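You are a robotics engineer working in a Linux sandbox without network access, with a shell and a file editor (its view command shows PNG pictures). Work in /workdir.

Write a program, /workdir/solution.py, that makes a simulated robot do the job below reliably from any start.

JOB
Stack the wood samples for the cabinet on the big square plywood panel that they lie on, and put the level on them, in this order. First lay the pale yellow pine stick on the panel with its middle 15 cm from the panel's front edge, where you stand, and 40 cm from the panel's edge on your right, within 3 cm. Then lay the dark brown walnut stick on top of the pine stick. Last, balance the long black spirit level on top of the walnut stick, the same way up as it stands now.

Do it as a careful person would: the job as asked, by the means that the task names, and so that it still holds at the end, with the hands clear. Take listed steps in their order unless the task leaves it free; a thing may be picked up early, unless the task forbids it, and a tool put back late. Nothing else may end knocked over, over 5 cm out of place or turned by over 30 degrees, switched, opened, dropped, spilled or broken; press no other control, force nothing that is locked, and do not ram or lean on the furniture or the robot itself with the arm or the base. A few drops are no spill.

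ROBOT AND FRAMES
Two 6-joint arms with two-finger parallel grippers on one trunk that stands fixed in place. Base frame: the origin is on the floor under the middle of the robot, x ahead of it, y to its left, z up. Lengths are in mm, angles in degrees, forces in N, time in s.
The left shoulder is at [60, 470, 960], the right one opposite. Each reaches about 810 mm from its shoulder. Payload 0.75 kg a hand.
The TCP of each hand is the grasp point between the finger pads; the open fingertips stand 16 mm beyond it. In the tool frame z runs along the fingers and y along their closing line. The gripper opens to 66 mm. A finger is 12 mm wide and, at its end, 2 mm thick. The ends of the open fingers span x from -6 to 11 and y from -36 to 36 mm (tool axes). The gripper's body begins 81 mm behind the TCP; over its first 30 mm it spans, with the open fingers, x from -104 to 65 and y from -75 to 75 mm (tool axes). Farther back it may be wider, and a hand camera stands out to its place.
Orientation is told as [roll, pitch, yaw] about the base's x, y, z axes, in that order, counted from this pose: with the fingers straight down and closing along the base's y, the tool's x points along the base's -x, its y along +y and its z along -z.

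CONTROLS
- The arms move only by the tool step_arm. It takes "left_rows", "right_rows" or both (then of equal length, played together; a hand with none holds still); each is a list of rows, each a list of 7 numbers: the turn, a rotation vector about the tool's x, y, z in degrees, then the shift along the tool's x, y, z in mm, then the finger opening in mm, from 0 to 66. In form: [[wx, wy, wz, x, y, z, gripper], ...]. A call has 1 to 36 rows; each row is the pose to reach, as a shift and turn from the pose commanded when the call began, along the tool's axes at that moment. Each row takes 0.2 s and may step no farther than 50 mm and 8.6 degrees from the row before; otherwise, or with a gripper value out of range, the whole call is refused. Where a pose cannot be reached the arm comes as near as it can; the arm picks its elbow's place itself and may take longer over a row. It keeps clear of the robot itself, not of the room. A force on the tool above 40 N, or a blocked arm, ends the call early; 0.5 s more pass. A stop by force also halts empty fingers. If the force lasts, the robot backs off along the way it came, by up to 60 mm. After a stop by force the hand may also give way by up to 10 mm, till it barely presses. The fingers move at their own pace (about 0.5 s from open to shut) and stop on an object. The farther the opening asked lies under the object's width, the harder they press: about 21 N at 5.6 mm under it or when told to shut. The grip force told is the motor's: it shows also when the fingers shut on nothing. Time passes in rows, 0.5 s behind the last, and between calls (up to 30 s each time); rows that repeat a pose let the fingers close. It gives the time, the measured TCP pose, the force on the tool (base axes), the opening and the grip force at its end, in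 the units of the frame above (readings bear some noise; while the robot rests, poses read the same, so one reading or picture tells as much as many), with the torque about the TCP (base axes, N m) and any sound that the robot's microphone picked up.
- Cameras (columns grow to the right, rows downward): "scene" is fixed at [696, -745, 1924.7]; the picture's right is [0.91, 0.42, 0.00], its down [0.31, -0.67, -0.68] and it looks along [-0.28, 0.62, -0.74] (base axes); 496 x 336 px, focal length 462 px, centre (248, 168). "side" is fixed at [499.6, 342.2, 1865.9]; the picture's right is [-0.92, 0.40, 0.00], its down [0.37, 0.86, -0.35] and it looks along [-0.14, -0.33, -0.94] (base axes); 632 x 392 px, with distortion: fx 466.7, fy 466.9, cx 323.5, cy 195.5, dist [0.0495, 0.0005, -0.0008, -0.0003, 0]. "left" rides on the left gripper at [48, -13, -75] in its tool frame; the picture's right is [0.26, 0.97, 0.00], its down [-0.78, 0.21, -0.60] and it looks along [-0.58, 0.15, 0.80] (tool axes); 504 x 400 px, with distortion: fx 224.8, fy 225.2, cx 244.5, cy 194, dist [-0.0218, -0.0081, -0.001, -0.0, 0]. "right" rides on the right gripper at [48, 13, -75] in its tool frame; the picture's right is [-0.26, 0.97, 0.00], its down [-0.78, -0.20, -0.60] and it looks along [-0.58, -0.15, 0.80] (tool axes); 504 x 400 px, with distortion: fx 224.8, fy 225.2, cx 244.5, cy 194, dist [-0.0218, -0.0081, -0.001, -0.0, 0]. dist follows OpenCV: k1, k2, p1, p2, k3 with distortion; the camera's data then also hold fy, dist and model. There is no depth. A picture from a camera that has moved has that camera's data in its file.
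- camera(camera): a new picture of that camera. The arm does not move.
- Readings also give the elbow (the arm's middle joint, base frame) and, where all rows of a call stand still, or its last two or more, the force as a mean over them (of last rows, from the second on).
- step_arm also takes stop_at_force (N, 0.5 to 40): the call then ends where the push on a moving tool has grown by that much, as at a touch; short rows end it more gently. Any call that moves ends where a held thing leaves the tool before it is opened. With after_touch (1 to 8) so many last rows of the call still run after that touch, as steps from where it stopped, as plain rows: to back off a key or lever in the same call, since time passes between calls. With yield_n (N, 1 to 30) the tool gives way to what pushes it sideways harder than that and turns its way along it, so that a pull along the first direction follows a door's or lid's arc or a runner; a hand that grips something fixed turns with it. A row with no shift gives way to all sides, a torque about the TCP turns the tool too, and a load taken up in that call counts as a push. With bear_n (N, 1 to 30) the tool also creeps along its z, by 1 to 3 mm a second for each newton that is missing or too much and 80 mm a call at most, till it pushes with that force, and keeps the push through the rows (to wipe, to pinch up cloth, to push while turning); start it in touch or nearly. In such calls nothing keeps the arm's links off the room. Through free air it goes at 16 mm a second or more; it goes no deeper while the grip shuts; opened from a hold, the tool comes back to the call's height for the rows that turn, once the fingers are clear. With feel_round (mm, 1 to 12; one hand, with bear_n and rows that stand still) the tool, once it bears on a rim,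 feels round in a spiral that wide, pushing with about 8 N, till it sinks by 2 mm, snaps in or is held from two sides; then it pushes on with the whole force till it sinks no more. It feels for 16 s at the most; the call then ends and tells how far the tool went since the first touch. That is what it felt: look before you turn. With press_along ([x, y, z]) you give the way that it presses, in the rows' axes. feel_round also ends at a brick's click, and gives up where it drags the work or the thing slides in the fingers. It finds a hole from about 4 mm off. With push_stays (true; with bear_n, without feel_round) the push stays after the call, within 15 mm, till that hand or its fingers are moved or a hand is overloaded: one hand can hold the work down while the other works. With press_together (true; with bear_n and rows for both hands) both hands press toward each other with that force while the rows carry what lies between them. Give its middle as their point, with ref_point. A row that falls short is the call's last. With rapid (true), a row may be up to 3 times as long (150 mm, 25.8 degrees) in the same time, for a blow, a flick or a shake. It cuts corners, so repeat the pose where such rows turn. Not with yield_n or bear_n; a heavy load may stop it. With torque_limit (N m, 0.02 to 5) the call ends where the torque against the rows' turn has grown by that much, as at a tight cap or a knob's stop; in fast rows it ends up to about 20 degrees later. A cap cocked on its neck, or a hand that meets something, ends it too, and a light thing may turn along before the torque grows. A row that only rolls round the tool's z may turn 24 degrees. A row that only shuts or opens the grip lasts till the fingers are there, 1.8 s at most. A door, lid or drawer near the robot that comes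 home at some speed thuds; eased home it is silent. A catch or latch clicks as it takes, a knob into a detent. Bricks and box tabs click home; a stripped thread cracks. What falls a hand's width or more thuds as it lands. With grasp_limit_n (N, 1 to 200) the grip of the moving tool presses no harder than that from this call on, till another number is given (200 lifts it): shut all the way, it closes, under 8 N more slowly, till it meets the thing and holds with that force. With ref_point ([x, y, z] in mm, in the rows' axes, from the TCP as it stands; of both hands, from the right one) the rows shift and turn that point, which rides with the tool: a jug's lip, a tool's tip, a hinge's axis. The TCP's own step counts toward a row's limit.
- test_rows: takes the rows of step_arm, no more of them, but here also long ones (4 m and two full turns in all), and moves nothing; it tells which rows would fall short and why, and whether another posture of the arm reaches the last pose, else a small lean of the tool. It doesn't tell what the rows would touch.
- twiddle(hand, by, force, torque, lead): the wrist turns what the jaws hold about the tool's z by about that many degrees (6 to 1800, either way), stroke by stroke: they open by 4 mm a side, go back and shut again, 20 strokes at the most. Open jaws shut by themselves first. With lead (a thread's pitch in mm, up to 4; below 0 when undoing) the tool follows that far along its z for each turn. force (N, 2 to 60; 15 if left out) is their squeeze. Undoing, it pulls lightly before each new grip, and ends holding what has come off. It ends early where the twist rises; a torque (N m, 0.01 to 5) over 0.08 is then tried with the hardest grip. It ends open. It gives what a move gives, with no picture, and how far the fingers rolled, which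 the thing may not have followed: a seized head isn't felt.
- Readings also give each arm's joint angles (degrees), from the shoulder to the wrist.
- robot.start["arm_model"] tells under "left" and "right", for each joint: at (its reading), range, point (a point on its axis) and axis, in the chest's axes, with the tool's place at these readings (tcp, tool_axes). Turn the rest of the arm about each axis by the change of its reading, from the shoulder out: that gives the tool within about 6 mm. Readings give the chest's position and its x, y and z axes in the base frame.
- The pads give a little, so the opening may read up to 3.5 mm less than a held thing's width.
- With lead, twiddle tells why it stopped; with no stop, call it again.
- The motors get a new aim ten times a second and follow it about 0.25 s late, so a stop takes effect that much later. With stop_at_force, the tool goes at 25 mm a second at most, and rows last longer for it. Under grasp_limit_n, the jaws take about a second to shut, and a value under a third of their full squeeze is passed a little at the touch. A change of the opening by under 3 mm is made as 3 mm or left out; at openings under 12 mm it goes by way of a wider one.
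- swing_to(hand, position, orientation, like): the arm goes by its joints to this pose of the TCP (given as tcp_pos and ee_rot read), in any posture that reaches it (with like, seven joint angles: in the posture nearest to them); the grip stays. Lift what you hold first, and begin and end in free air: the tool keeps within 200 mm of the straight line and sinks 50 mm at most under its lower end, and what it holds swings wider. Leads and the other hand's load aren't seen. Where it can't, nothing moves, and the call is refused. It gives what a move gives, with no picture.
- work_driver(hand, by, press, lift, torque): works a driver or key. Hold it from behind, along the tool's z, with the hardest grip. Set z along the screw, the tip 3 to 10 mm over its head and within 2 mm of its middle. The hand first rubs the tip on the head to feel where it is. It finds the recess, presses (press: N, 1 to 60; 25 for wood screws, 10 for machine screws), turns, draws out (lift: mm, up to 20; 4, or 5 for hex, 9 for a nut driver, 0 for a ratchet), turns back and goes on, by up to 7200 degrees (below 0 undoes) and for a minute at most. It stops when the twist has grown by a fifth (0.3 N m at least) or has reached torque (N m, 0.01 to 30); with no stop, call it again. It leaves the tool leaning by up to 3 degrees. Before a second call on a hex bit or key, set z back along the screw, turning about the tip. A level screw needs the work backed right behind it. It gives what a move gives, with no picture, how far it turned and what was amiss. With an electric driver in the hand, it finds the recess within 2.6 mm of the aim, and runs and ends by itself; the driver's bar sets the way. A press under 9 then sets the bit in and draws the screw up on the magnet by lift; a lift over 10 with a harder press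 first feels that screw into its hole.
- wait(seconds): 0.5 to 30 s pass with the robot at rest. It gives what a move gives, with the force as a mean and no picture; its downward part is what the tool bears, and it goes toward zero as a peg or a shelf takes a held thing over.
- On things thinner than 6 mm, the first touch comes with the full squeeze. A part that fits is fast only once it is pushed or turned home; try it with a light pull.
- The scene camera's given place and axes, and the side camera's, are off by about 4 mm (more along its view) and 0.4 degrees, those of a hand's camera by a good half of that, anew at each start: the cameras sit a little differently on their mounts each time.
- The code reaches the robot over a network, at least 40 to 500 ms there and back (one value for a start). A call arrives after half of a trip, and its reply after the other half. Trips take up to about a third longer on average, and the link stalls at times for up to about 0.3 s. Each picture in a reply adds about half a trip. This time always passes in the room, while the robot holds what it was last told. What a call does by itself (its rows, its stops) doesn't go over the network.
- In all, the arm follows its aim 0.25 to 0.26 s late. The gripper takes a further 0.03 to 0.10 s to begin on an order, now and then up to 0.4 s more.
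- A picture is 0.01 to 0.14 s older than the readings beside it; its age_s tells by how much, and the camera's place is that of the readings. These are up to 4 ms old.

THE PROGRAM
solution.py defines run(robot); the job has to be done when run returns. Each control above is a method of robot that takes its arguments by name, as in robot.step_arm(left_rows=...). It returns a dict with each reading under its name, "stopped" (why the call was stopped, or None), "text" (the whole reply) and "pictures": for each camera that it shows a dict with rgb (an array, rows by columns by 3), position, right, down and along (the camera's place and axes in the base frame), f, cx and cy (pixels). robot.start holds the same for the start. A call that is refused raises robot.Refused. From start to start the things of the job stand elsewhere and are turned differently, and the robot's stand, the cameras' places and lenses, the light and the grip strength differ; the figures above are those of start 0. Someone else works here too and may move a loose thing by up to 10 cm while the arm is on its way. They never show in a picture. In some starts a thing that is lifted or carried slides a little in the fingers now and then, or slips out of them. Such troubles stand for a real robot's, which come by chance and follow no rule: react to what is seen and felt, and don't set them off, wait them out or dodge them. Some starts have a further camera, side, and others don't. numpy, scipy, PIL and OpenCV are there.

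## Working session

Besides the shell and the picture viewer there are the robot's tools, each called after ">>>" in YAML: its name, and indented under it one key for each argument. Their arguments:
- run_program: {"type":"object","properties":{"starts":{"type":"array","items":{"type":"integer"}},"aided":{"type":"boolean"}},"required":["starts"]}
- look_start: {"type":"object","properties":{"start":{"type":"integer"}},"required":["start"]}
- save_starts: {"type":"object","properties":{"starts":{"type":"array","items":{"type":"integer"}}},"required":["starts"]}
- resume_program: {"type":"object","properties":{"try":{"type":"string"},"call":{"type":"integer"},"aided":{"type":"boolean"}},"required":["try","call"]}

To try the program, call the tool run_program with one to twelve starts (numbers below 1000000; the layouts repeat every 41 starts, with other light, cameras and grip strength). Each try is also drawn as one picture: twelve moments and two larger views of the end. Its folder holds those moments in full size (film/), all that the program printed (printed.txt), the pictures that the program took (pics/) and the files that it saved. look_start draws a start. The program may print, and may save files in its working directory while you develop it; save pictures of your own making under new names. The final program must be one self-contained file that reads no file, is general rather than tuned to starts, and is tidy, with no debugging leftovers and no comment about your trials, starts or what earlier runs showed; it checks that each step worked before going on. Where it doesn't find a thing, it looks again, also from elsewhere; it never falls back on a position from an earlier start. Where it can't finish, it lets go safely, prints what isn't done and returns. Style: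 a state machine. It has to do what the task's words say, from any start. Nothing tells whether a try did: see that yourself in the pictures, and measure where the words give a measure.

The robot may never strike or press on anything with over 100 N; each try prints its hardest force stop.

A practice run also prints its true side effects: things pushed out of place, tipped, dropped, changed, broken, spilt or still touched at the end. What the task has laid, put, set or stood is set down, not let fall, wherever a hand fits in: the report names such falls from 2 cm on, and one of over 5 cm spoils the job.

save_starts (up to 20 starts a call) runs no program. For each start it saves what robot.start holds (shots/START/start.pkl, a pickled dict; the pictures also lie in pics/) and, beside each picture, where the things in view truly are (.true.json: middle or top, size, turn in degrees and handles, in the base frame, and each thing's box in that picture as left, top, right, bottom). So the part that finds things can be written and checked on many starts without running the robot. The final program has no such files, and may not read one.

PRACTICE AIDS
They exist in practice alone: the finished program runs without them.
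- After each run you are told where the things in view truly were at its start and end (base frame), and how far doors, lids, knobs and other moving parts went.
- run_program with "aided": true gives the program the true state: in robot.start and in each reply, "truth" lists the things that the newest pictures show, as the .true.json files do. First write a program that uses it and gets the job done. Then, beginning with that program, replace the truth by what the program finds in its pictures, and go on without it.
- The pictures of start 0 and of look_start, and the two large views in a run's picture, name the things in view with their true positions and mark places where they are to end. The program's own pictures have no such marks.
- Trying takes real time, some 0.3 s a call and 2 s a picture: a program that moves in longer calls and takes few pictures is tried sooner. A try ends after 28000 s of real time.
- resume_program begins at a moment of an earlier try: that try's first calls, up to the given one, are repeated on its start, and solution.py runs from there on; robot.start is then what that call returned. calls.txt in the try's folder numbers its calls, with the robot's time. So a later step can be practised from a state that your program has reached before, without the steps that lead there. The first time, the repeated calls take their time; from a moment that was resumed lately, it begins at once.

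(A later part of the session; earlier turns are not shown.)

```bash
cd /workdir && cat src/e_plan.py
```

```text
# ---------------------------------------------------------------- planning

GRASP_DEPTH = {"pine": 13.0, "walnut": 5.0, "level": 13.0}  # of the grasp point, under the thing's top
FINGERTIP_DROP = 19.0  # of the fingertips' lowest corner, under the grasp point
ROLLS = np.array([0.0, -14.0, 14.0, -28.0, 28.0, -41.0, 41.0])  # a rolled grasp reaches farther; only for dragging
LIFT_COST, DRAG_COST = 1.0, 0.9
GOAL_TOLERANCE = 15.0
SPOTS = flat_pose(*np.meshgrid(np.arange(290, 700, 35), np.arange(-850, 700, 50), 0.0, np.arange(0, 360, 15),
                               indexing="ij")).reshape(-1, 2, 12, 4, 4)


def hover_height(thing):
    """How far over its grasp the tool has to be for the fingertips to clear the thing."""
    return GRASP_DEPTH[thing.name] + FINGERTIP_DROP + 8


def rolled(roll):
    return make_pose(np.zeros(3), turn([roll, 0, 0]))


class Holds:
    """The ways to hold a thing: with which arm, how far from its middle, and how pitched."""

    def __init__(self, thing, arms):
        end = thing.size[0] / 2 - 30
        ways = [(shift, pitch, True) for shift in (0, -18, 18, -36) for pitch in (0, 12, 24, 34)]
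        ways += [(shift, pitch, False) for shift in (-end, -0.5 * end - 15) for pitch in (0, 18, 34)]
        table = list(itertools.product(arms.values(), ways))
        height = thing.size[2] / 2 - GRASP_DEPTH[thing.name]
        self.hover = make_pose(UP * hover_height(thing))
        self.arms = [arm for arm, _ in table]
        self.tools = np.array([make_pose((shift, 0, height), tool_axes(0, pitch)) for _, (shift, pitch, _) in table])
        self.lift_costs = np.array([LIFT_COST + abs(shift) / 200 + (pitch / 60) ** 2 if lifts else np.inf
                                    for _, (shift, pitch, lifts) in table])
        self.drag_costs = np.array([DRAG_COST + (pitch / 70) ** 2 for _, (_, pitch, _) in table])
        self.spots = SPOTS.copy()
        self.spots[..., 2, 3] = PANEL_TOP + thing.size[2] / 2
        self.spot_costs = self.reach_costs(self.spots, 12.0)

    def reach_costs(self, poses, margin=0.0):
        """What reaching each hold costs with the thing at each pose; holds come last."""
        slack = np.stack([arm.slack(poses @ (self.hover @ tool)) for arm, tool in zip(self.arms, self.tools)], -1)
        return np.where(slack > margin, 0.3 * ramp(slack, 50, 0) ** 2, np.inf)


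@dataclass(eq=False)
class Move:
    """Take a thing from where it is to a target pose."""
    thing: Thing
    arm: Arm
    hold: np.ndarray  # the tool's pose in the thing's axes
    roll: float
    target: np.ndarray
    dragged: bool
    cost: float
    support: str = None  # the name of the thing that it is to lie on
    opening: float = FULL_OPENING
    release_opening: float = FULL_OPENING
    travel_z: float = 0.0  # of the tool

    def grasp(self, pose, above=0.0):
        return pose @ rolled(self.roll) @ raised(self.hold, above)


class Surroundings:
    """What a thing and the hand that moves it must keep clear of."""

    def __init__(self, fixed, others):
        self.tight, self.roomy = (np.maximum(heights, footprints(others, margin)) for margin, heights in fixed)

    def clear(self, points, roomy=False, headroom=0.0):
        """Whether each set of points passes over everything that stands on the panel."""
        heights = look_up(self.roomy if roomy else self.tight, points)
        return np.all((heights == 0) | (points[..., 2] > PANEL_TOP + heights + headroom), -1)

    def opening_for(self, thing, tool):
        """How wide the fingers may open round the thing here, and what a tight place costs."""
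        for room, roomy, cost in ((30, True, 0.0), (30, False, 0.2), (18, False, 0.6)):
            opening = min(FULL_OPENING, thing.size[1] + room)
            if self.clear(carry(tool, gripper_points(opening)), roomy):
                return opening, cost
        return FULL_OPENING, np.inf


def layers_done(things, goal):
    """How many things, from the pine up, lie as they should."""
    pine, walnut, level = (things[name] for name in ORDER)
    checks = [np.linalg.norm(pine.middle[:2] - goal[:2]) < GOAL_TOLERANCE and pine.top < PANEL_TOP + 55]
    for upper, lower in ((walnut, pine), (level, walnut)):
        along, across, _ = upper.offset_on(lower)
        checks.append(upper.lies_on(lower) and abs(along) < 30 and abs(across) < 0.3 * lower.size[1])
    return (checks + [False]).index(False)


class Planner:
    """Searches for the cheapest sequence of moves that builds the stack.

    The stack may have any heading.  Things that are in the way, or that no hand can take straight to
    the stack, are first lifted or dragged to another spot.
    """

    def __init__(self, world):
        self.world = world
        self.arms = world.body.arms
        self.holds = {}
        self.fixed = self.values = self.sizes = None

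    def prepare(self):
        heights = self.world.obstacles.copy()
        for arm in self.arms.values():
            heights[np.linalg.norm(GRID - arm.shoulder[:2], axis=-1) < 120] = 500
        discs = {3.0: 3, 12.0: 7}
        self.fixed = [(margin, cv2.dilate(heights, cv2.getStructuringElement(cv2.MORPH_ELLIPSE, (cells, cells))))
                      for margin, cells in discs.items()]
        self.values = {}

    def holds_of(self, thing):
        key = (thing.name, *thing.size)
        if key not in self.holds:
            self.holds[key] = Holds(thing, self.arms)
        return self.holds[key]

    def surroundings(self, things, *left_out):
        return Surroundings(self.fixed, [thing for name, thing in things.items() if name not in left_out])

    def stack(self, things, done, yaw):
        """All things as they are to lie in the end."""
        stack = {name: things[name] for name in ORDER[:done]}
        below = things[ORDER[done - 1]] if done else None
        for name in ORDER[done:]:
            place = (*below.middle[:2], below.top) if below else self.world.goal
            below = stack[name] = things[name].at(raised(flat_pose(*place, yaw), things[name].size[2] / 2))
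        return stack

    def on_panel(self, thing, poses):
        ends = carry(inverse(self.world.panel.pose) @ poses, np.array([[-0.3], [0.3]]) * thing.size * (1, 0, 0))
        return np.all((ends[..., :2] > 25) & (ends[..., :2] < PANEL_SIDE - 25), (-1, -2))

    def onward_costs(self, thing, target):
        """What it costs at least to finish with a thing: once it is in each hold, and from each spot."""
        key = (thing.name, *np.round(target[:3, 3]), round(yaw_of(target)))
        if key not in self.values:
            holds = self.holds_of(thing)
            reach = holds.spot_costs + np.where(self.on_panel(thing, holds.spots), 0, np.inf)[..., None]
            direct = holds.lift_costs + holds.reach_costs(np.array([target, target @ END_FOR_END])).min(0)
            held = direct
            for _ in range(3):
                spot = (reach + held).min((1, 3))
                via = (reach + spot[:, None, :, None]).min((0, 1, 2)) + holds.drag_costs
                held = np.minimum(direct, via)
            self.values[key] = direct, via, spot
        return self.values[key]

    def source_costs(self, thing):
        """What each hold costs where the thing lies: by end, roll and hold."""
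        poses = np.array([[thing.pose @ end @ rolled(roll) for roll in ROLLS] for end in (np.eye(4), END_FOR_END)])
        return self.holds_of(thing).reach_costs(poses) + (np.abs(ROLLS)[:, None] / 32) ** 2

    def estimates(self, things, done, yaw):
        """For each thing still to be stacked, a guess at its cost as it lies, and if it is moved first."""
        stack = self.stack(things, done, yaw)
        guesses = {}
        for index, name in list(enumerate(ORDER))[done:]:
            direct, via, _ = self.onward_costs(things[name], stack[name].pose)
            source = self.source_costs(things[name])
            site = footprints([stack[other] for other in ORDER[done:index]], 10)
            in_way = look_up(site, carry(things[name].pose, things[name].underside())).any()
            moved = (source + via).min()
            guesses[name] = (moved if in_way else min(moved, (source[:, 0] + direct).min()), moved)
        return guesses

    def complete(self, move, around, at_target):
        """Check a move against what is in the way, and fill in its openings, height and cost."""
        thing, arm = move.thing, move.arm
        start, end = move.grasp(thing.pose), move.target @ move.hold
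        move.opening, tight_start = around.opening_for(thing, start)
        move.release_opening, tight_end = at_target.opening_for(thing, end)
        move.cost += tight_start + tight_end
        if not np.isfinite(move.cost):
            return False
        if move.dragged:
            tools = arm.between(start, end, 10, 2)
            fits = (arm.slack(tools).min() > 0 and around.clear(carry(tools, gripper_points(thing.size[1]))).all()
                    and around.clear(carry(tools @ inverse(move.hold), thing.underside())).all())
            move.travel_z = start[2, 3]
            return fits
        body = np.vstack([carry(inverse(move.hold), thing.underside()), gripper_points(thing.size[1])])
        for rise in np.arange(0, 90, 15):
            move.travel_z = max(start[2, 3], end[2, 3]) + 26 + rise
            up, over = at_height(start, move.travel_z), at_height(end, move.travel_z)
            across = arm.pulled_in(arm.between(up, over, 20, 3))
            ends = arm.pulled_in(np.vstack([arm.between(start, up, 10, 3), arm.between(end, over, 10, 3)]))
            if (arm.slack(across).min() > -1 and around.clear(carry(across, body), True, 22).all()
                    and around.clear(carry(ends, body)).all()):
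                move.cost += rise / 300
                return True
        return False

    def travel_cost(self, start, ends):
        turned = np.abs(wrap(yaw_of(ends) - yaw_of(start)))
        return np.linalg.norm(ends[..., :2, 3] - start[..., :2, 3], axis=-1) / 2500 + turned / 500

    def stacking(self, things, done, yaw):
        """The best move that lays the next thing on the stack, as a list of one or none."""
        name = ORDER[done]
        thing, target = things[name], self.stack(things, done, yaw)[name].pose
        around, at_target = self.surroundings(things, name), self.surroundings(things, name, *ORDER[:done])
        if not at_target.clear(carry(target, thing.underside()), True, 12):
            return []
        holds = self.holds_of(thing)
        starts, ends = (np.array([pose, pose @ END_FOR_END]) for pose in (thing.pose, target))
        costs = (holds.reach_costs(starts)[:, None] + holds.reach_costs(ends) + holds.lift_costs
                 + self.travel_cost(starts[:, None], ends)[..., None])
        found = []
        for first, last, hold in zip(*np.unravel_index(np.argsort(costs, None), costs.shape)):
            if costs[first, last, hold] >= min([move.cost for move in found] + [np.inf]):
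                break
            move = Move(thing.at(starts[first]), holds.arms[hold], holds.tools[hold], 0.0, ends[last], False,
                        costs[first, last, hold], ORDER[done - 1] if done else None)
            if self.complete(move, around, at_target):
                found.append(move)
        return sorted(found, key=lambda move: move.cost)[:1]

    def shifting(self, things, done, yaw, name):
        """A few good moves that take a thing to another spot on the panel."""
        thing, holds, stack = things[name], self.holds_of(things[name]), self.stack(things, done, yaw)
        around = self.surroundings(things, name)
        site = [stack[other] for other in ORDER[done:ORDER.index(name)]]
        kept_free = Surroundings(self.fixed, [other for other in things.values() if other is not thing] + site)
        spots = holds.spots[:, 0]
        onward = self.onward_costs(thing, stack[name].pose)[2].copy()
        near = np.isfinite(onward)
        onward[near] += (np.where(kept_free.clear(carry(spots[near], thing.underside(10)), True), 0, np.inf)
                         + 0.3 * ~kept_free.clear(carry(spots[near], thing.underside(32)), True)
                         + 0.8 * ~look_up(self.world.in_sight, carry(spots[near], thing.underside())).all(-1))
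        usable = np.broadcast_to(np.isfinite(onward)[:, None], holds.spots.shape[:3])
        spots, reach = holds.spots[usable], holds.spot_costs[usable]
        onward = np.broadcast_to(onward[:, None], usable.shape)[usable]
        starts = np.array([thing.pose, thing.pose @ END_FOR_END])
        source = self.source_costs(thing)
        for index in zip(*np.nonzero(np.isfinite(source))):
            tool = starts[index[0]] @ rolled(ROLLS[index[1]]) @ holds.tools[index[2]]
            source[index] += np.where(np.isfinite(around.opening_for(thing, tool)[1]), 0, np.inf)
        moves = []
        for dragged in (True, False) if thing.bottom < PANEL_TOP + 5 else (False,):
            first = source.min(1) + holds.drag_costs if dragged else source[:, 0] + holds.lift_costs
            costs = first[:, None] + reach + self.travel_cost(starts[:, None], spots)[..., None]
            best = costs.argmin(2)
            totals = costs.min(2) + onward
            ends, places = np.unravel_index(np.argsort(totals, None)[:np.isfinite(totals).sum()], totals.shape)
            if dragged:
                smooth = self.slides(thing, starts[ends], spots[places], holds.tools[best[ends, places], 0, 3], around)
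                ends, places = ends[smooth], places[smooth]
            found = []
            for end, place in list(zip(ends, places))[:150]:
                if len(found) < 2 and all(self.travel_cost(move.target, spots[place]) > 0.08 for move in found):
                    hold = best[end, place]
                    roll = ROLLS[source[end, :, hold].argmin()] if dragged else 0.0
                    move = Move(thing.at(starts[end]), holds.arms[hold], holds.tools[hold], roll, spots[place],
                                dragged, costs[end, place, hold])
                    if self.complete(move, around, around):
                        found.append(move)
            moves += found
        return moves

    def slides(self, thing, starts, ends, shifts, around):
        """Which drags, each gripped at its shift from the middle, keep well clear and on the panel."""
        swing = wrap(yaw_of(ends) - yaw_of(starts))
        grips = [poses[:, :3, 3] + shifts[:, None] * poses[:, :3, 0] for poses in (starts, ends)]
        good = np.abs(swing) < 95
        for share in np.linspace(0.08, 0.92, 11):
            poses = flat_pose(*(grips[0] + share * (grips[1] - grips[0]))[good].T,
                              yaw_of(starts[good]) + share * swing[good])
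            poses[:, :3, 3] -= shifts[good, None] * poses[:, :3, 0]
            swept = carry(poses, thing.underside(6 * min(1.0, 3 * share)))
            good[good] = around.clear(swept, True) & self.on_panel(thing, poses)
        return good

    def plan(self, patience=400):
        """The moves that finish the job, or None."""
        self.prepare()
        things = dict(self.world.things)
        done = layers_done(things, self.world.goal)
        queue, serial = [], itertools.count()

        def offer(things, done, yaw, moves):
            spent = sum(move.cost for move in moves)
            guesses = self.estimates(things, done, yaw)
            ahead = sum(as_it_lies for as_it_lies, _ in guesses.values())
            if np.isfinite(ahead):
                extras = {name: moved - as_it_lies + 0.01 for name, (as_it_lies, moved) in guesses.items()}
                for name, extra in ({None: 0.0} | extras).items():
                    if np.isfinite(extra):
                        rank = spent + 1.3 * (ahead + extra)
                        heapq.heappush(queue, (rank, next(serial), things, done, yaw, moves, name))

        for layers in range(1, done + 1):
            offer(things, layers, yaw_of(things[ORDER[layers - 1]].pose), [])
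        for yaw in range(0, 180, 10):
            offer(things, 0, yaw, [])
        for _ in range(patience):
            if not queue:
                break
            *_, things, done, yaw, moves, name = heapq.heappop(queue)
            if done == len(ORDER):
                return moves
            thing = things[name or ORDER[done]]
            if any(other.lies_on(thing) for other in things.values()):
                continue
            for move in self.shifting(things, done, yaw, name) if name else self.stacking(things, done, yaw):
                offer(things | {thing.name: thing.at(move.target)}, done + (name is None), yaw, moves + [move])
        return None
```

```bash
cd /workdir && cat src/f_job.py; cat build.sh rec.py devrun.py
```

```text
# ---------------------------------------------------------------- the job

MAX_MOVES, MAX_UPSETS = 30, 12
LOOK_HEIGHT = 75.0  # of the tool over its grasp, for the first look
HOVER_GAP = 16.0  # between a held thing and its place, while it is lined up
LOOKOUTS = (("right", 260, 450, 25), ("left", 300, 400, 35), ("right", 350, 300, 50), ("right", 230, 520, -15),
            ("left", 260, 470, 0))  # hand, x, y outward, heading inward
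STEPS = ("the pine stick does not lie at its place on the panel", "the walnut stick does not lie on the pine stick",
         "the level does not rest on the walnut stick")


class State(Enum):
    SURVEY = auto()
    SEARCH = auto()
    PLAN = auto()
    APPROACH = auto()
    GRASP = auto()
    DRAG = auto()
    CARRY = auto()
    LINE_UP = auto()
    SET_DOWN = auto()
    RELEASE = auto()
    RECOVER = auto()
    GIVE_UP = auto()
    END = auto()


class Job:
    """The state machine.  Each state has a method of its name, which returns the next state."""

    def __init__(self, robot):
        self.body = Body(robot)
        self.world = World(self.body)
        self.planner = Planner(self.world)
        self.move = None
        self.origin = None  # where a lifted thing can be put back
        self.moves = self.upsets = self.searches = 0
        self.trouble = "the things did not stay where they were put"

    def run(self):
        state = State.SURVEY
        while state is not State.END:
            state = self.step(state)

    def step(self, state):
        try:
            return getattr(self, state.name.lower())()
        except Upset as upset:
            self.trouble = str(upset)
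            self.upsets += 1
            return State.RECOVER if self.upsets <= MAX_UPSETS + 3 else State.GIVE_UP

    # Helpers

    @property
    def arm(self):
        return self.move.arm

    @property
    def clear_height(self):
        """A height of the tool at which the fingers pass over everything."""
        return max([PANEL_TOP + TALL_OBSTACLE] + [thing.top for thing in self.world.things.values()]) + 60

    def park(self, arm):
        if self.body.miss(arm, arm.parked) > 40:
            self.body.rise(arm, self.clear_height)
            self.body.move(arm, [arm.parked], 40, 8)

    def look(self, fixed=True):
        moved = self.world.look(self.arm, self.move.thing, fixed)
        if moved:
            raise Upset(f"the {moved[0]} was not where it had been")

    def check_grip(self):
        if not self.arm.grips(self.move.thing):
            raise Upset(f"the {self.move.thing.name} is not in the fingers")

    def target(self):
        """Where the held thing is to lie, going by where its support has last been seen."""
        move = self.move
        if not move.support:
            return move.target
        support = self.world.things[move.support]
        yaw = yaw_of(move.target) + wrap(yaw_of(support.pose) - yaw_of(move.target), 180)
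        return flat_pose(*support.middle[:2], support.top + move.thing.size[2] / 2, yaw)

    def tool_over_target(self, gap):
        return raised(self.target() @ inverse(self.arm.in_tool), gap)

    def off_target(self):
        """The held thing's shift and turn from its target, in the target's axes."""
        return change_between(np.eye(4), inverse(self.target()) @ self.move.thing.pose)

    def misfit(self):
        """How badly the held thing is lined up over its target; under 1 is good."""
        along, across, gap, *angles = self.off_target()
        allowed = 3.0 if self.move.support else 6.0
        return max(abs(across) / allowed, abs(along) / 8, gap / (HOVER_GAP + 10), np.linalg.norm(angles) / allowed)

    # States

    def survey(self):
        for arm in self.body.arms.values():
            self.park(arm)
        self.world.survey()
        return State.PLAN if self.world.complete else State.SEARCH

    def search(self):
        """Look over the panel with a hand camera, from another place each time."""
        if self.searches >= 2 * len(LOOKOUTS):
            return State.GIVE_UP
        hand, x, y, heading = LOOKOUTS[self.searches % len(LOOKOUTS)]
        self.searches += 1
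        self.trouble = "not all of the things and the panel's corner could be found"
        arm = self.body.arms[hand]
        lookout = make_pose((x, y * arm.outward, PANEL_TOP + 290), tool_axes(-heading * arm.outward, 12))
        self.body.move(arm, [lookout], 40, 8)
        self.world.survey(arm)
        self.park(arm)
        return State.PLAN if self.world.complete else State.SEARCH

    def plan(self):
        if layers_done(self.world.things, self.world.goal) == len(ORDER):
            return State.END
        if self.moves >= MAX_MOVES or self.upsets >= MAX_UPSETS:
            return State.GIVE_UP
        moves = self.planner.plan()
        if not moves:
            raise Upset("no way was found to bring the things to the stack")
        self.move = moves[0]
        self.origin = None if self.move.dragged else self.move.thing.pose
        self.moves += 1
        self.searches = 0
        self.world.things[self.move.thing.name] = self.move.thing
        return State.APPROACH

    def approach(self):
        move, arm, thing = self.move, self.arm, self.move.thing
        arm.opening = move.opening
        high = move.grasp(thing.pose, LOOK_HEIGHT)
        self.body.move(arm, [at_height(high, max(self.clear_height, high[2, 3]) + 15), high], 40, 8)
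        self.look()
        hover = move.grasp(thing.pose, hover_height(thing))
        self.body.move(arm, [hover], 15)
        self.body.settle(arm, hover, 4.0)
        self.look(fixed=False)
        self.body.settle(arm, move.grasp(thing.pose, hover_height(thing)), 4.0)
        return State.GRASP

    def grasp(self):
        move, arm, thing = self.move, self.arm, self.move.thing
        grasp = move.grasp(thing.pose)
        self.body.move(arm, [move.grasp(thing.pose, 12)], 10)
        self.body.move(arm, [grasp], 5)
        self.body.settle(arm, grasp)
        if self.body.miss(arm, grasp) > 10:
            raise Upset(f"the fingers did not get round the {thing.name}")
        self.body.grip(arm, 0.0)
        self.check_grip()
        arm.take_up(thing)
        return State.DRAG if move.dragged else State.CARRY

    def drag(self):
        end = self.move.target @ self.move.hold
        self.body.move(self.arm, [end], 10, 2, rows=5)
        self.check_grip()
        return State.SET_DOWN

    def carry(self):
        move, arm = self.move, self.arm
        self.body.rise(arm, move.travel_z)
        self.check_grip()
        self.look()
        self.body.move(arm, [at_height(self.tool_over_target(0), move.travel_z)], 20, 3, rows=5)
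        self.check_grip()
        return State.LINE_UP

    def line_up(self):
        for _ in range(4):
            self.look()
            if self.misfit() < 1:
                return State.SET_DOWN
            for _ in range(6):
                if self.misfit() > 0.7:
                    gap = np.clip(self.off_target()[2], 9.0, HOVER_GAP)
                    self.body.move(self.arm, [self.tool_over_target(gap)], 10, 3)
            self.check_grip()
        if self.misfit() > 2.5:
            raise Upset(f"the {self.move.thing.name} could not be lined up with its place")
        return State.SET_DOWN

    def set_down(self):
        """Lower the thing in short steps till the arm no longer follows them.

        Friction alone can stall the arm for a while, so a long stall is needed where neither the
        force nor the height tells of a touch.
        """
        arm, lag = self.arm, 0.0
        for _ in range(60):
            gap, height = self.off_target()[2], arm.tool[2, 3]
            if lag >= (2.5 if gap < 12 and arm.lift_force > 8.5 else 14 if gap < 5 else 45):
                return State.RELEASE
            if gap < -16:
                break
            over = self.tool_over_target(gap) if gap > 7 else arm.tool
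            self.body.play(arm, [make_pose(over[:3, 3] - 4 * UP, arm.tool[:3, :3])], rests=2)
            self.check_grip()
            sunk = height - arm.tool[2, 3]
            lag = 0.0 if sunk > 2.5 else lag + 4 - max(sunk, 0)
        raise Upset(f"the {self.move.thing.name} did not come to rest on its place")

    def release(self):
        move, arm, thing = self.move, self.arm, self.move.thing
        arm.held = None
        thing.pose = flat_pose(*thing.middle[:2], self.target()[2, 3], yaw_of(thing.pose))
        self.body.grip(arm, move.release_opening)
        self.body.rise(arm, arm.tool[2, 3] + hover_height(thing), 8.0)
        return State.SURVEY

    def recover(self):
        """Put a thing that is still held back where it was, else right where it is, and look again."""
        if not self.move:
            return State.SURVEY
        move, arm, thing = self.move, self.arm, self.move.thing
        if not (arm.held and arm.grips(thing)):
            arm.held = None
            self.body.grip(arm, move.opening)
            return State.SURVEY
        origin, self.origin, move.support = self.origin, None, None
        if origin is None:
            move.target = flat_pose(*thing.middle[:2], PANEL_TOP + thing.size[2] / 2, yaw_of(thing.pose))
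        else:
            move.target = origin
            self.body.rise(arm, move.travel_z)
        self.body.move(arm, [at_height(self.tool_over_target(0), arm.tool[2, 3])], 15, 3, rows=5)
        return State.SET_DOWN

    def give_up(self):
        for arm in self.body.arms.values():
            with contextlib.suppress(Upset):
                if arm.held:
                    self.body.grip(arm, self.move.opening)
                self.park(arm)
        done = layers_done(self.world.things, self.world.goal) if self.world.complete else 0
        print(f"Not done: {'; '.join(STEPS[done:])}. The last trouble was that {self.trouble}.")
        return State.END


def run(robot):
    Job(robot).run()
#!/bin/bash
# usage: build.sh dev|noside|final
cd /workdir
case $1 in
 final) cat src/[a-y]_*.py > solution.py;;
 noside) (cat src/[a-y]_*.py rec.py; echo "NO_SIDE=True"; cat devrun.py) > solution.py;;
 *) (cat src/[a-y]_*.py rec.py; echo "NO_SIDE=False"; cat devrun.py) > solution.py;;
esac
python -c "import solution"


import pickle as _pickle
np.set_printoptions(precision=1, suppress=True, linewidth=220, floatmode='fixed')
class Recorder:
    def __init__(s, robot):
        s.r = robot; s.start = robot.start; s.Refused = robot.Refused; s.log = [('start', {}, robot.start)]; s.f = open('trace.txt', 'w'); s.truth = None; s.known = {}
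    def note(s, *a):
        print(*a, file=s.f, flush=True)
    def __getattr__(s, name):
        def call(**k):
            r = getattr(s.r, name)(**k); s.log.append((name, k, r))
            if 'truth' in r:
                s.known.update({t['name']: t for t in r['truth']}); s.truth = list(s.known.values())
            if name == 'step_arm':
                h = 'left' if 'left_rows' in k else 'right'; rows = k[h + '_rows']
                s.note(f"   #{len(s.log)-1} t{r['time_s']:.0f} {h[0]} n{len(rows)} g{rows[-1][6]:.0f}", r[h + '_tcp_pos'], r[h + '_ee_rot'], 'F', r[h + '_ft_force'], 'w', r[h + '_width'], r[h + '_grasp_force'], r['stopped'] or '', [v for kk, v in r.items() if 'reach' in kk] or '', [v for kk, v in r.items() if 'sound' in kk or 'hear' in kk] or '')
            return r
        return call
    def save(s):
        _pickle.dump(s.log, open('log.pkl', 'wb'))


def _describe(m):
    return '%s %s %s s%d p%d r%d o%d/%d (%d,%d,%d)->(%d,%d,%d) z%d c%.1f'%(m.thing.name,m.arm.hand[0].upper(),'drag' if m.dragged else 'lift',m.hold[0,3],round(np.degrees(np.arccos(-m.hold[2,2]))),m.roll,m.opening,m.release_opening,*m.thing.middle[:2],yaw_of(m.thing.pose),*m.target[:2,3],yaw_of(m.target),m.travel_z-(m.grasp(m.thing.pose))[2,3],m.cost)
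def _things(w):
    return ' '.join('%s(%.0f,%.0f,%.0f|%.1f)'%(n[0],*t.middle,yaw_of(t.pose)) for n,t in w.things.items())
def _truth(robot):
    if not robot.truth: return ''
    return ' TRUTH '+' '.join('%s(%.0f,%.0f,%.0f|%.1f t%.1f)'%(x['name'].split()[-1][0] if 'level' in x['name'] else x['name'][0],*x['centre'],x['yaw']+(90 if 'pine' in x['name'] else 0),x.get('tilt',0)) for x in robot.truth if any(k in x['name'] for k in ('pine','walnut','level')))
def run(robot):
    import time, traceback
    robot=Recorder(robot); note=robot.note
    if NO_SIDE: robot.start=dict(robot.start); robot.start['pictures']={k:v for k,v in robot.start['pictures'].items() if k!='side'}
    job=Job(robot); w=job.world; snaps=[]
    note('cameras',job.body.fixed_cameras)
    def wrap_method(obj,name,after):
        f=getattr(obj,name)
        def g(*a,**k):
            t0=time.process_time(); n0=len(robot.log)
            if name in ('look','survey'): snaps.append((name,n0,[getattr(x,'hand',getattr(x,'name',x)) for x in a],k,_snapshot(w)))
            r=f(*a,**k); after(r,time.process_time()-t0,*a); return r
        setattr(obj,name,g)
    def after_look(r,dt,arm,*a):
        note(f' LOOK[{len(snaps)-1}] {dt:.1f}s',r,'err',arm.error,'sd',np.sqrt(arm.doubt.diagonal()),_things(w),_truth(robot))
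        if arm.held: note('      off',job.off_target(),'in hand',change_between(job.move.hold,inverse(arm.in_tool)))
    wrap_method(w,'look',after_look)
    wrap_method(w,'survey',lambda r,dt,*a: note(f' SURVEY[{len(snaps)-1}] {dt:.1f}s corner',w.corner_seen,'goal',w.goal[:2],_things(w),_truth(robot)))
    wrap_method(job.planner,'plan',lambda r,dt: note(f' PLAN {dt:.1f}s\n    '+'\n    '.join(_describe(m) for m in r or [])))
    step=job.step
    def traced(state):
        n=job.upsets; extra=''
        if job.move and job.arm.held: extra=job.off_target()
        note(state.name,extra); r=step(state)
        if job.upsets>n: note('UPSET',job.trouble)
        return r
    job.step=traced
    try: job.run()
    except Exception: note('CRASH',traceback.format_exc()); print('CRASH')
    finally:
        note('END moves',job.moves,'upsets',job.upsets); robot.save(); _pickle.dump(snaps,open('snaps.pkl','wb'))
def _snapshot(w):
    return dict(things={n:(t.size.copy(),t.pose.copy()) for n,t in w.things.items()},panel=None if w.panel is None else w.panel.pose.copy(),corner_seen=w.corner_seen,mounts=dict(w.mounts),
        arms={h:{k:(v.name if isinstance(v,Thing) else v) for k,v in vars(a).items()} for h,a in w.body.arms.items()})
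```

```bash
cd /workdir && cat summ.py seg.py bench.py t10.py t8.py t7.py replay.py; ls runs
```

```text
import sys,glob,re
for d in sorted(glob.glob(f'runs/{sys.argv[1]}*')):
    L=open(d+'/trace.txt').read().split('\n'); print('==',d,L[0])
    for i,l in enumerate(L):
        if l.startswith(' PLAN'): print(l,L[i+1])
        elif l.startswith(('UPSET','END','CRASH','SEARCH','GIVE')): print(f'{i}:',l)
        elif l.startswith('RELEASE') and 'r' in sys.argv: print('      ',l)
import sys
# seg.py run state nth before after
L=open(f'runs/{sys.argv[1]}/trace.txt').read().split('\n'); idx=[i for i,l in enumerate(L) if l.startswith(sys.argv[2])]
i=idx[int(sys.argv[3])]; print('==',sys.argv[1]); print('\n'.join(l[:290] for l in L[max(0,i-int(sys.argv[4])):i+int(sys.argv[5])]))
"""Chained replay of logged runs with the current vision code."""
import sys,glob,os,pickle,time,cv2
from replay import *
from multiprocessing import Pool
def chain(run,cams=None,upto=None,hook=None,limit=45):
    log,snaps=loaded(run)
    cams=cams or eval(open(f'runs/{run}/trace.txt').readline()[8:])
    rob=Replayer(log,0,cams); b=Body(rob); w=World(b); out=[]; at=1; sought=None; offset=None
    take=w.take
    def take2(names):
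        v=take(names); w.views=v; w.clears=[x.clear.copy() for x in v]; w.cls=[{k:c.copy() for k,c in x.classes.items()} for x in v]; return v
    w.take=take2
    for i,(name,n,a,k,S) in enumerate(snaps[:limit]):
        for nm,kk,r in log[at:n]:
            if nm!='step_arm': continue
            h='left' if 'left_rows' in kk else 'right'; arm=b.arms[h]; g=kk[h+'_rows'][-1][6]
            if g>0 and arm.held:
                t=arm.held; arm.held=None; z=S['things'][t.name][1][2,3] if t.name in S['things'] else t.middle[2]
                t.pose=flat_pose(*t.middle[:2],z,yaw_of(t.pose))
            for x in b.arms.values(): x.read(r)
            if g==0 and arm.opening>0 and sought in w.things and arm.grips(w.things[sought]): arm.take_up(w.things[sought])
            arm.opening=g
        at=n; rob.n=n; T=true_things(log,n); t0=time.time()
        if hook: hook(i,w,T)
        if name=='survey':
            w.survey(*[b.arms[x] for x in a]); flags=[x for x in ORDER if x not in w.things]; kind='S'
            if offset is None and len(w.things)==3 and T and len(T)==4: offset=np.mean([w.things[x].middle-T[x].middle for x in ORDER],0)*[1,1,0]
            names=list(w.things)
        else:
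            sought=a[1]
            if sought not in w.things: out.append((run,i,'X',sought,[],None,0)); continue
            fixed=any(x[0]=='camera' and x[1]['camera']=='scene' for x in log[n:n+2])
            flags=w.look(b.arms[a[0]],w.things[sought],fixed); kind='H' if b.arms[a[0]].held else 'A' if fixed else 'B'; names=[sought]
        for x in names or [None]:
            e=None
            if x and T and x in T and offset is not None:
                e=np.r_[T[x].pose[:3,:3].T@(w.things[x].middle-T[x].middle-offset),wrap(yaw_of(w.things[x].pose)-yaw_of(T[x].pose),180)]
            out.append((run,i,kind,x,flags,e,time.time()-t0))
        if i==upto:
            for v,c,cl in zip(w.views,w.clears,w.cls): v.clear=c; v.classes=cl
            return w,T,out
    return out
def job(a):
    cv2.setNumThreads(1); return chain(*a)
if __name__=='__main__':
    runs=[os.path.basename(d) for p in sys.argv[1].split(',') for d in sorted(glob.glob(f'runs/{p}*'))]
    cams=['scene'] if 'scene' in sys.argv else None
    with Pool(2) as p: res=sum(p.map(job,[(r,cams) for r in runs],1),[])
    pickle.dump(res,open('v/bench.pkl','wb'))
    seen=set()
    for run,i,kind,x,flags,e,dt in res:
        if flags and (run,i) not in seen: seen.add((run,i)); print('FLAG',run,i,kind,flags)
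        if e is not None and (abs(e[0])>10 or abs(e[1])>5 or abs(e[2])>5.5 or abs(e[3])>3): print('BIG',run,i,kind,x,e)
    for kind in 'SABH':
        for x in ORDER:
            E=np.array([e for r,i,k,n,f,e,dt in res if k==kind and n==x and e is not None])
            if len(E): print(kind,x,len(E),'rms',np.sqrt((E**2).mean(0)),'max',np.abs(E).max(0),'mean z %.1f'%E[:,2].mean())
    print('mean time',{k:round(np.mean([r[-1] for r in res if r[2]==k]),2) for k in 'SABH'})
from bench import *
run=sys.argv[1]; ims=[]
for i in map(int,sys.argv[2].split(',')):
    w,T,out=chain(run,['scene'] if 'scene' in sys.argv else None,upto=i,limit=999)
    for o in out[-4:]: print(o[1:6])
    for h,a in w.body.arms.items(): print(h,a.error,np.sqrt(a.doubt.diagonal()))
    for nme,t in w.things.items(): print('   ',nme,t.middle,turn_of(t.pose[:3,:3]),[(v.name,agreement(v,t,w.everything()).round().tolist(),float(vacated(v,t,w.everything()))) for v in w.views])
    th=w.everything(); ref=list(w.things.values()) or list(T.values())
    for c in ((False,True) if 'cls' in sys.argv else (False,)):
        row=[crop(v,draw(v,th,3,c),ref,3) for v in w.views]; ims+=row+[np.zeros((5,5,3),np.uint8)]*(3-len(row))
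tile(ims,3,'v/a.png')
import sys,time
from t7 import *
def describe(m):
    return '%s %s %s s%d p%d r%d o%d/%d ->(%d,%d,%d) z%d c%.1f'%(m.thing.name[0],m.arm.hand[0].upper(),'drag' if m.dragged else 'lift',m.hold[0,3],round(np.degrees(np.arccos(-m.hold[2,2]))),m.roll,m.opening,m.release_opening,*m.target[:2,3],yaw_of(m.target),m.travel_z-(m.grasp(m.thing.pose))[2,3],m.cost)
def picture(w,moves,s):
    im=np.dstack([w.in_sight*60,footprints(w.things.values(),0)*3,w.obstacles*3.5]).astype(np.uint8)
    for i,m in enumerate(moves or []):
        c=(m.thing.at(m.target).corners()[:,:2]-GRID[0,0])/CELL
        cv2.polylines(im,[cv2.convexHull(c[:,::-1].round().astype(np.int32))],True,(255,255,0) if m.dragged else (255,255,255),1)
        p=(np.array([m.grasp(m.thing.pose)[:2,3],(m.target@m.hold)[:2,3]])-GRID[0,0])/CELL
        cv2.arrowedLine(im,tuple(p[0,::-1].astype(int)),tuple(p[1,::-1].astype(int)),(0,200,255),1)
    im=im[::-1,::-1][:,70:450].copy(); cv2.putText(im,str(s),(5,215),0,0.6,(255,255,255)); return im
if __name__=='__main__':
    cams=sys.argv[1].split(','); ims=[]; holds={}
    for s in ([int(x) for x in sys.argv[2].split(',')] if len(sys.argv)>2 else STARTS):
        w,th=world_of(s,cams)
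        if len(w.things)<3: print(s,'lost'); continue
        t0=time.time(); P=Planner(w); P.holds=holds; moves=P.plan()
        print(s,'%.1fs'%(time.time()-t0),' | '.join(describe(m) for m in moves) if moves else None,flush=True)
        ims.append(picture(w,moves,s))
    tile(ims,5,'v/a.png')
import sys,time
from dev import *
np.set_printoptions(precision=1,suppress=True,linewidth=200)
class Fake:
    def __init__(s,d,cams): s.start=dict(d); s.start['pictures']={k:v for k,v in d['pictures'].items() if k in cams or k in HANDS}
    def camera(s,camera): return s.start
def world_of(s,cams):
    d,th=load(s); b=Body(Fake(d,cams)); w=World(b); w.survey(); return w,th
if __name__=='__main__':
    cams=sys.argv[1].split(','); ims=[]
    for s in STARTS:
        t0=time.time(); w,th=world_of(s,cams); T=truth_things(th)
        g=carry(T['panel'].pose,np.array([150,400,0.])); 
        print(s,'%.1fs'%(time.time()-t0),'corner',w.corner_seen,'goal',(w.goal-g)[:2],{n:((t.middle-T[n].middle)[:2].round().tolist(),round(float(wrap(yaw_of(t.pose)-yaw_of(T[n].pose),180)),1)) for n,t in w.things.items() if n in T},'LOST' if len(w.things)<3 else '')
        im=np.dstack([w.in_sight*70,footprints(w.things.values(),0)*4,w.obstacles*3.5]).astype(np.uint8)[::-1,::-1].copy()
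        P=T['panel'].pose@make_pose([762.5-564,762.5-9,0]); c=(P[:2,3]-GRID[0,0])/CELL
        cv2.rectangle(im,(int(474-c[1]-9),int(224-c[0]-4)),(int(474-c[1]+9),int(224-c[0]+4)),(255,255,255),1)
        cv2.putText(im,str(s),(5,215),0,0.6,(255,255,255)); ims.append(im[:,50:430])
    tile(ims,5,'v/a.png')
import sys,pickle
from dev import *
np.set_printoptions(precision=1,suppress=True,linewidth=200)
class Replayer:
    def __init__(s,log,n,cams=None):
        s.start=dict(log[0][2]); s.log=log; s.n=n
        if cams: s.start['pictures']={k:v for k,v in s.start['pictures'].items() if k in cams or k in HANDS}
    def camera(s,camera):
        for name,k,r in s.log[s.n:]:
            if name!='camera': break
            if k['camera']==camera: s.last=r; return r
        raise KeyError(camera)
_cache={}
def loaded(run):
    if run not in _cache:
        _cache.clear(); _cache[run]=(pickle.load(open(f'runs/{run}/log.pkl','rb')),pickle.load(open(f'runs/{run}/snaps.pkl','rb')))
    return _cache[run]
def true_things(log,n):
    known={}
    for i,(name,k,r) in enumerate(log):
        if i>=n and name!='camera': break
        if 'truth' in r: known.update({t['name']:t for t in r['truth']})
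    return truth_things(known) if known else None
def restore(run,i):
    log,snaps=loaded(run); name,n,a,k,S=snaps[i]
    cams=eval(open(f'runs/{run}/trace.txt').readline()[8:])
    b=Body(Replayer(log,n,cams)); w=World(b)
    w.things={nm:Thing(nm,sz.copy(),p.copy()) for nm,(sz,p) in S['things'].items()}
    w.panel=None if S['panel'] is None else Thing('panel',np.zeros(3),S['panel'].copy()); w.corner_seen=S['corner_seen']; w.mounts=dict(S['mounts'])
    for h,d in S['arms'].items():
        for kk,v in d.items(): setattr(b.arms[h],kk,w.things.get(v) if kk=='held' else v)
    w.views=[]; take=w.take
    def take2(names):
        v=take(names); w.views=v; w.clears=[x.clear.copy() for x in v]; w.cls=[{k:c.copy() for k,c in x.classes.items()} for x in v]; return v
    w.take=take2
    a=[b.arms.get(x,w.things.get(x)) if isinstance(x,str) else x for x in a]
    def go():
        r=getattr(w,name)(*a,**k)
        for v,c,cl in zip(w.views,w.clears,w.cls): v.clear=c; v.classes=cl
        return r
    return w,go,true_things(log,n),name
def crop(view,im,things,scale,pad=30):
    if view.name in HANDS: return cv2.resize(im,None,fx=1.25/scale,fy=1.25/scale,interpolation=cv2.INTER_AREA)
    px=np.vstack([view.project(t.corners()) for t in things if t.name!='panel']); px=px[px[:,0]>-1e3]
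    if not len(px): return im
    lo=np.maximum((px.min(0)-pad)*scale,0).astype(int); hi=((px.max(0)+pad)*scale).astype(int)
    im=im[lo[1]:hi[1],lo[0]:hi[0]]
    f=min(1,630/max(im.shape[1],1),500/max(im.shape[0],1))
    return cv2.resize(im,None,fx=f,fy=f,interpolation=cv2.INTER_AREA) if im.size else np.zeros((5,5,3),np.uint8)
def show(run,idx,use_truth=False,cls=True):
    ims=[];n=0
    for i in idx:
        w,go,T,name=restore(run,i); r=go()
        if use_truth: w.things={k:v for k,v in T.items() if k!='panel'}
        print(i,name,r,{n:(t.middle,round(float(yaw_of(t.pose)),1)) for n,t in w.things.items()})
        for nme,t in w.things.items():
            print('   ',nme,[(v.name,agreement(v,t,w.everything()).round().tolist(),vacated(v,t,w.everything())) for v in w.views])
        th=w.everything(); ref=list(w.things.values()) or list(T.values())
        for c in ((False,True) if cls else (False,)):
            row=[crop(v,draw(v,th,3,c),ref,3) for v in w.views]; ims+=row+[np.zeros((5,5,3),np.uint8)]*(3-len(row))
    tile(ims,3,'v/a.png')
if __name__=='__main__':
    show(sys.argv[1],[int(x) for x in sys.argv[2].split(',')],'truth' in sys.argv,'nocls' not in sys.argv)
003_start0
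004_start0
004_start22
004_start9
005_start9
006_start28
007_start28
008_start23
008_start28
009_start26
010_start0
010_start1
010_start2
010_start3
010_start4
010_start5
011_start10
011_start11
011_start12
011_start13
011_start14
011_start15
011_start16
011_start17
011_start6
011_start7
011_start8
011_start9
```

```bash
cd /workdir && grep -n "LOOK\[2[2-9]\]\|LOOK\[3" runs/011_start13/trace.txt | cut -c1-60; python seg.py 011_start13 GRASP -1 4 60; ls runs/011_start13; cat runs/011_start13/printed.txt
```

```text
33: LOOK[3] 0.7s [] err [-9.3 -6.0  1.1  2.7 -0.5 -0.6] sd [
206: LOOK[22] 0.4s [] err [-14.9 -12.3   8.8   5.5   0.7  -1
211: LOOK[23] 0.3s [] err [-14.3  -9.5   0.8   5.0  -0.1  -1
222: LOOK[24] 0.6s [] err [-15.8  -9.0  -6.4   4.6   0.4  -1
229: LOOK[25] 0.7s [] err [-11.4   4.7  -3.5   2.7  -1.2  -3
232: LOOK[26] 0.6s [] err [-15.1   5.6   1.7   3.2  -1.1  -2
== 011_start13
 LOOK[23] 0.3s [] err [-14.3  -9.5   0.8   5.0  -0.1  -1.7] sd [1.6 1.5 0.3 0.5 0.2 0.4] l(505,198,955|0.3) w(452,7,993|-51.0) p(449,8,955|-50.5)  TRUTH p(455,16,955|-50.0 t0.0) w(455,14,993|129.0 t0.0) l(508,207,955|0.0 t0.0)
   #181 t227 l n3 g54 [499.4, 211.0, 1001.4] [-5.9, -33.5, 5.2] F [2.5, 0.4, -9.4] w 54.3 0.1   
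   #182 t228 l n2 g54 [501.4, 207.6, 1010.3] [-6.5, -34.0, 5.5] F [-2.2, 3.0, -7.2] w 54.3 0.1   
   #183 t229 l n2 g54 [501.2, 207.8, 1010.4] [-6.4, -34.0, 5.5] F [-0.6, 1.9, -2.2] w 54.3 0.0   
GRASP 
   #184 t231 l n5 g54 [503.0, 206.7, 988.0] [-6.8, -34.4, 6.1] F [1.6, -1.4, 5.6] w 54.3 0.2   
   #185 t232 l n6 g54 [499.8, 206.3, 963.5] [-6.4, -33.7, 5.2] F [-0.3, -0.9, 6.6] w 54.3 0.0   
   #186 t234 l n4 g0 [500.5, 207.0, 962.6] [-6.1, -33.9, 5.2] F [2.9, -2.8, 7.8] w 23.8 30.2   
CARRY [-114.4  161.1  -77.0   -0.1    0.1   51.0]
   #187 t236 l n9 g0 [501.5, 204.9, 1037.6] [-3.5, -30.6, 3.8] F [2.0, -0.8, -12.5] w 23.7 29.6   
   #188 t238 l n4 g0 [500.4, 208.3, 1069.3] [-5.7, -33.8, 5.2] F [6.0, -4.3, -8.2] w 23.7 30.9   
 LOOK[24] 0.6s [] err [-15.8  -9.0  -6.4   4.6   0.4  -1.5] sd [2.1 0.5 1.4 0.5 0.4 0.3] l(502,201,1043|1.1) w(452,7,993|-51.0) p(449,8,955|-50.5)  TRUTH p(455,16,955|-50.0 t0.0) w(455,14,993|129.0 t0.0) l(506,208,1039|1.0 t3.0)
      off [-118.6  160.9   11.3    0.5   -0.7   52.0] in hand [ 1.2 -0.7  9.7 -0.2  1.2 -0.6]
   #192 t241 l n6 g0 [486.2, 161.3, 1084.8] [-6.1, -36.2, -8.8] F [-6.9, 6.6, -9.5] w 23.7 30.0   
   #193 t243 l n6 g0 [473.9, 110.1, 1080.8] [-5.0, -36.5, -24.1] F [-13.0, 13.1, -9.8] w 23.7 30.6   
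   #194 t244 l n5 g0 [465.9, 68.5, 1073.7] [-4.1, -36.1, -36.4] F [-11.6, 11.9, -9.3] w 23.7 29.5   
   #195 t246 l n5 g0 [457.1, 28.6, 1075.5] [-3.2, -36.9, -48.2] F [-15.7, 17.5, -12.2] w 23.7 30.1   
LINE_UP [ 0.6  0.5 17.7  0.2 -0.3  0.0]
 LOOK[25] 0.7s [] err [-11.4   4.7  -3.5   2.7  -1.2  -3.0] sd [1.4 1.2 1.8 0.2 0.6 0.4] l(458,20,1032|-53.0) w(448,4,993|-48.4) p(450,8,955|-50.5)  TRUTH p(455,16,955|-50.0 t0.0) w(451,9,993|133.0 t0.0) l(460,26,1032|-52.0 t1.0)
      off [-5.6 18.2  0.0 -0.0 -0.9 -4.6] in hand [ 1.4 -0.5 29.8  0.1 -0.6 -0.1]
   #199 t248 l n4 g0 [447.5, 10.2, 1084.5] [-3.4, -35.9, -44.0] F [-15.3, 20.1, -14.6] w 23.7 30.4   
 LOOK[26] 0.6s [] err [-15.1   5.6   1.7   3.2  -1.1  -2.6] sd [1.1 0.9 1.4 0.2 0.4 0.3] l(448,2,1043|-48.5) w(447,2,993|-47.6) p(450,8,955|-50.4)  TRUTH p(455,16,955|-50.0 t0.0) w(451,9,993|133.0 t0.0) l(450,9,1042|-48.0 t0.0)
      off [ 0.7  1.0 11.2 -0.9  0.5 -0.9] in hand [-1.9 -2.4 32.6  1.2 -0.9 -0.2]
SET_DOWN [ 0.7  1.0 11.2 -0.9  0.5 -0.9]
   #203 t251 l n3 g0 [445.8, 7.9, 1079.8] [-3.4, -35.9, -44.1] F [6.0, -5.8, 3.6] w 23.7 30.4   
   #204 t252 l n3 g0 [446.1, 7.3, 1074.7] [-3.4, -35.8, -44.1] F [4.2, -3.9, 2.8] w 23.7 30.0   
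   #205 t253 l n3 g0 [446.9, 6.4, 1073.8] [-3.4, -36.4, -44.0] F [12.3, -13.5, 11.4] w 23.7 29.7   
RELEASE [ 2.6 -3.0  1.1 -1.0 -0.0 -0.9]
   #206 t255 l n4 g54 [446.0, 7.9, 1072.9] [-3.2, -35.8, -44.1] F [-7.6, 10.7, -7.6] w 53.6 0.0   
   #207 t257 l n7 g54 [445.0, 9.3, 1122.0] [-3.4, -36.5, -44.0] F [-15.6, 20.1, -12.6] w 53.6 0.0   
SURVEY 
   #208 t259 l n9 g54 [342.1, 297.7, 1129.4] [-3.5, -17.2, -20.5] F [10.1, -8.4, 6.3] w 53.6 0.0   
   #209 t262 l n9 g54 [231.0, 596.4, 1151.9] [-4.6, 0.4, 2.4] F [-5.7, -6.6, -11.0] w 53.6 0.1   
 SURVEY[27] 1.0s corner True goal [450.5  10.9] l(446,-2,1032|-47.8) w(446,0,993|-46.1) p(451,8,955|-50.5)  TRUTH p(455,16,955|-50.0 t0.0) w(451,8,993|133.0 t0.0) l(450,5,1031|-48.0 t0.0)
PLAN 
END moves 5 upsets 0

calls.txt
film
film.png
log.pkl
pics
printed.txt
snaps.pkl
solution.py
trace.txt
```

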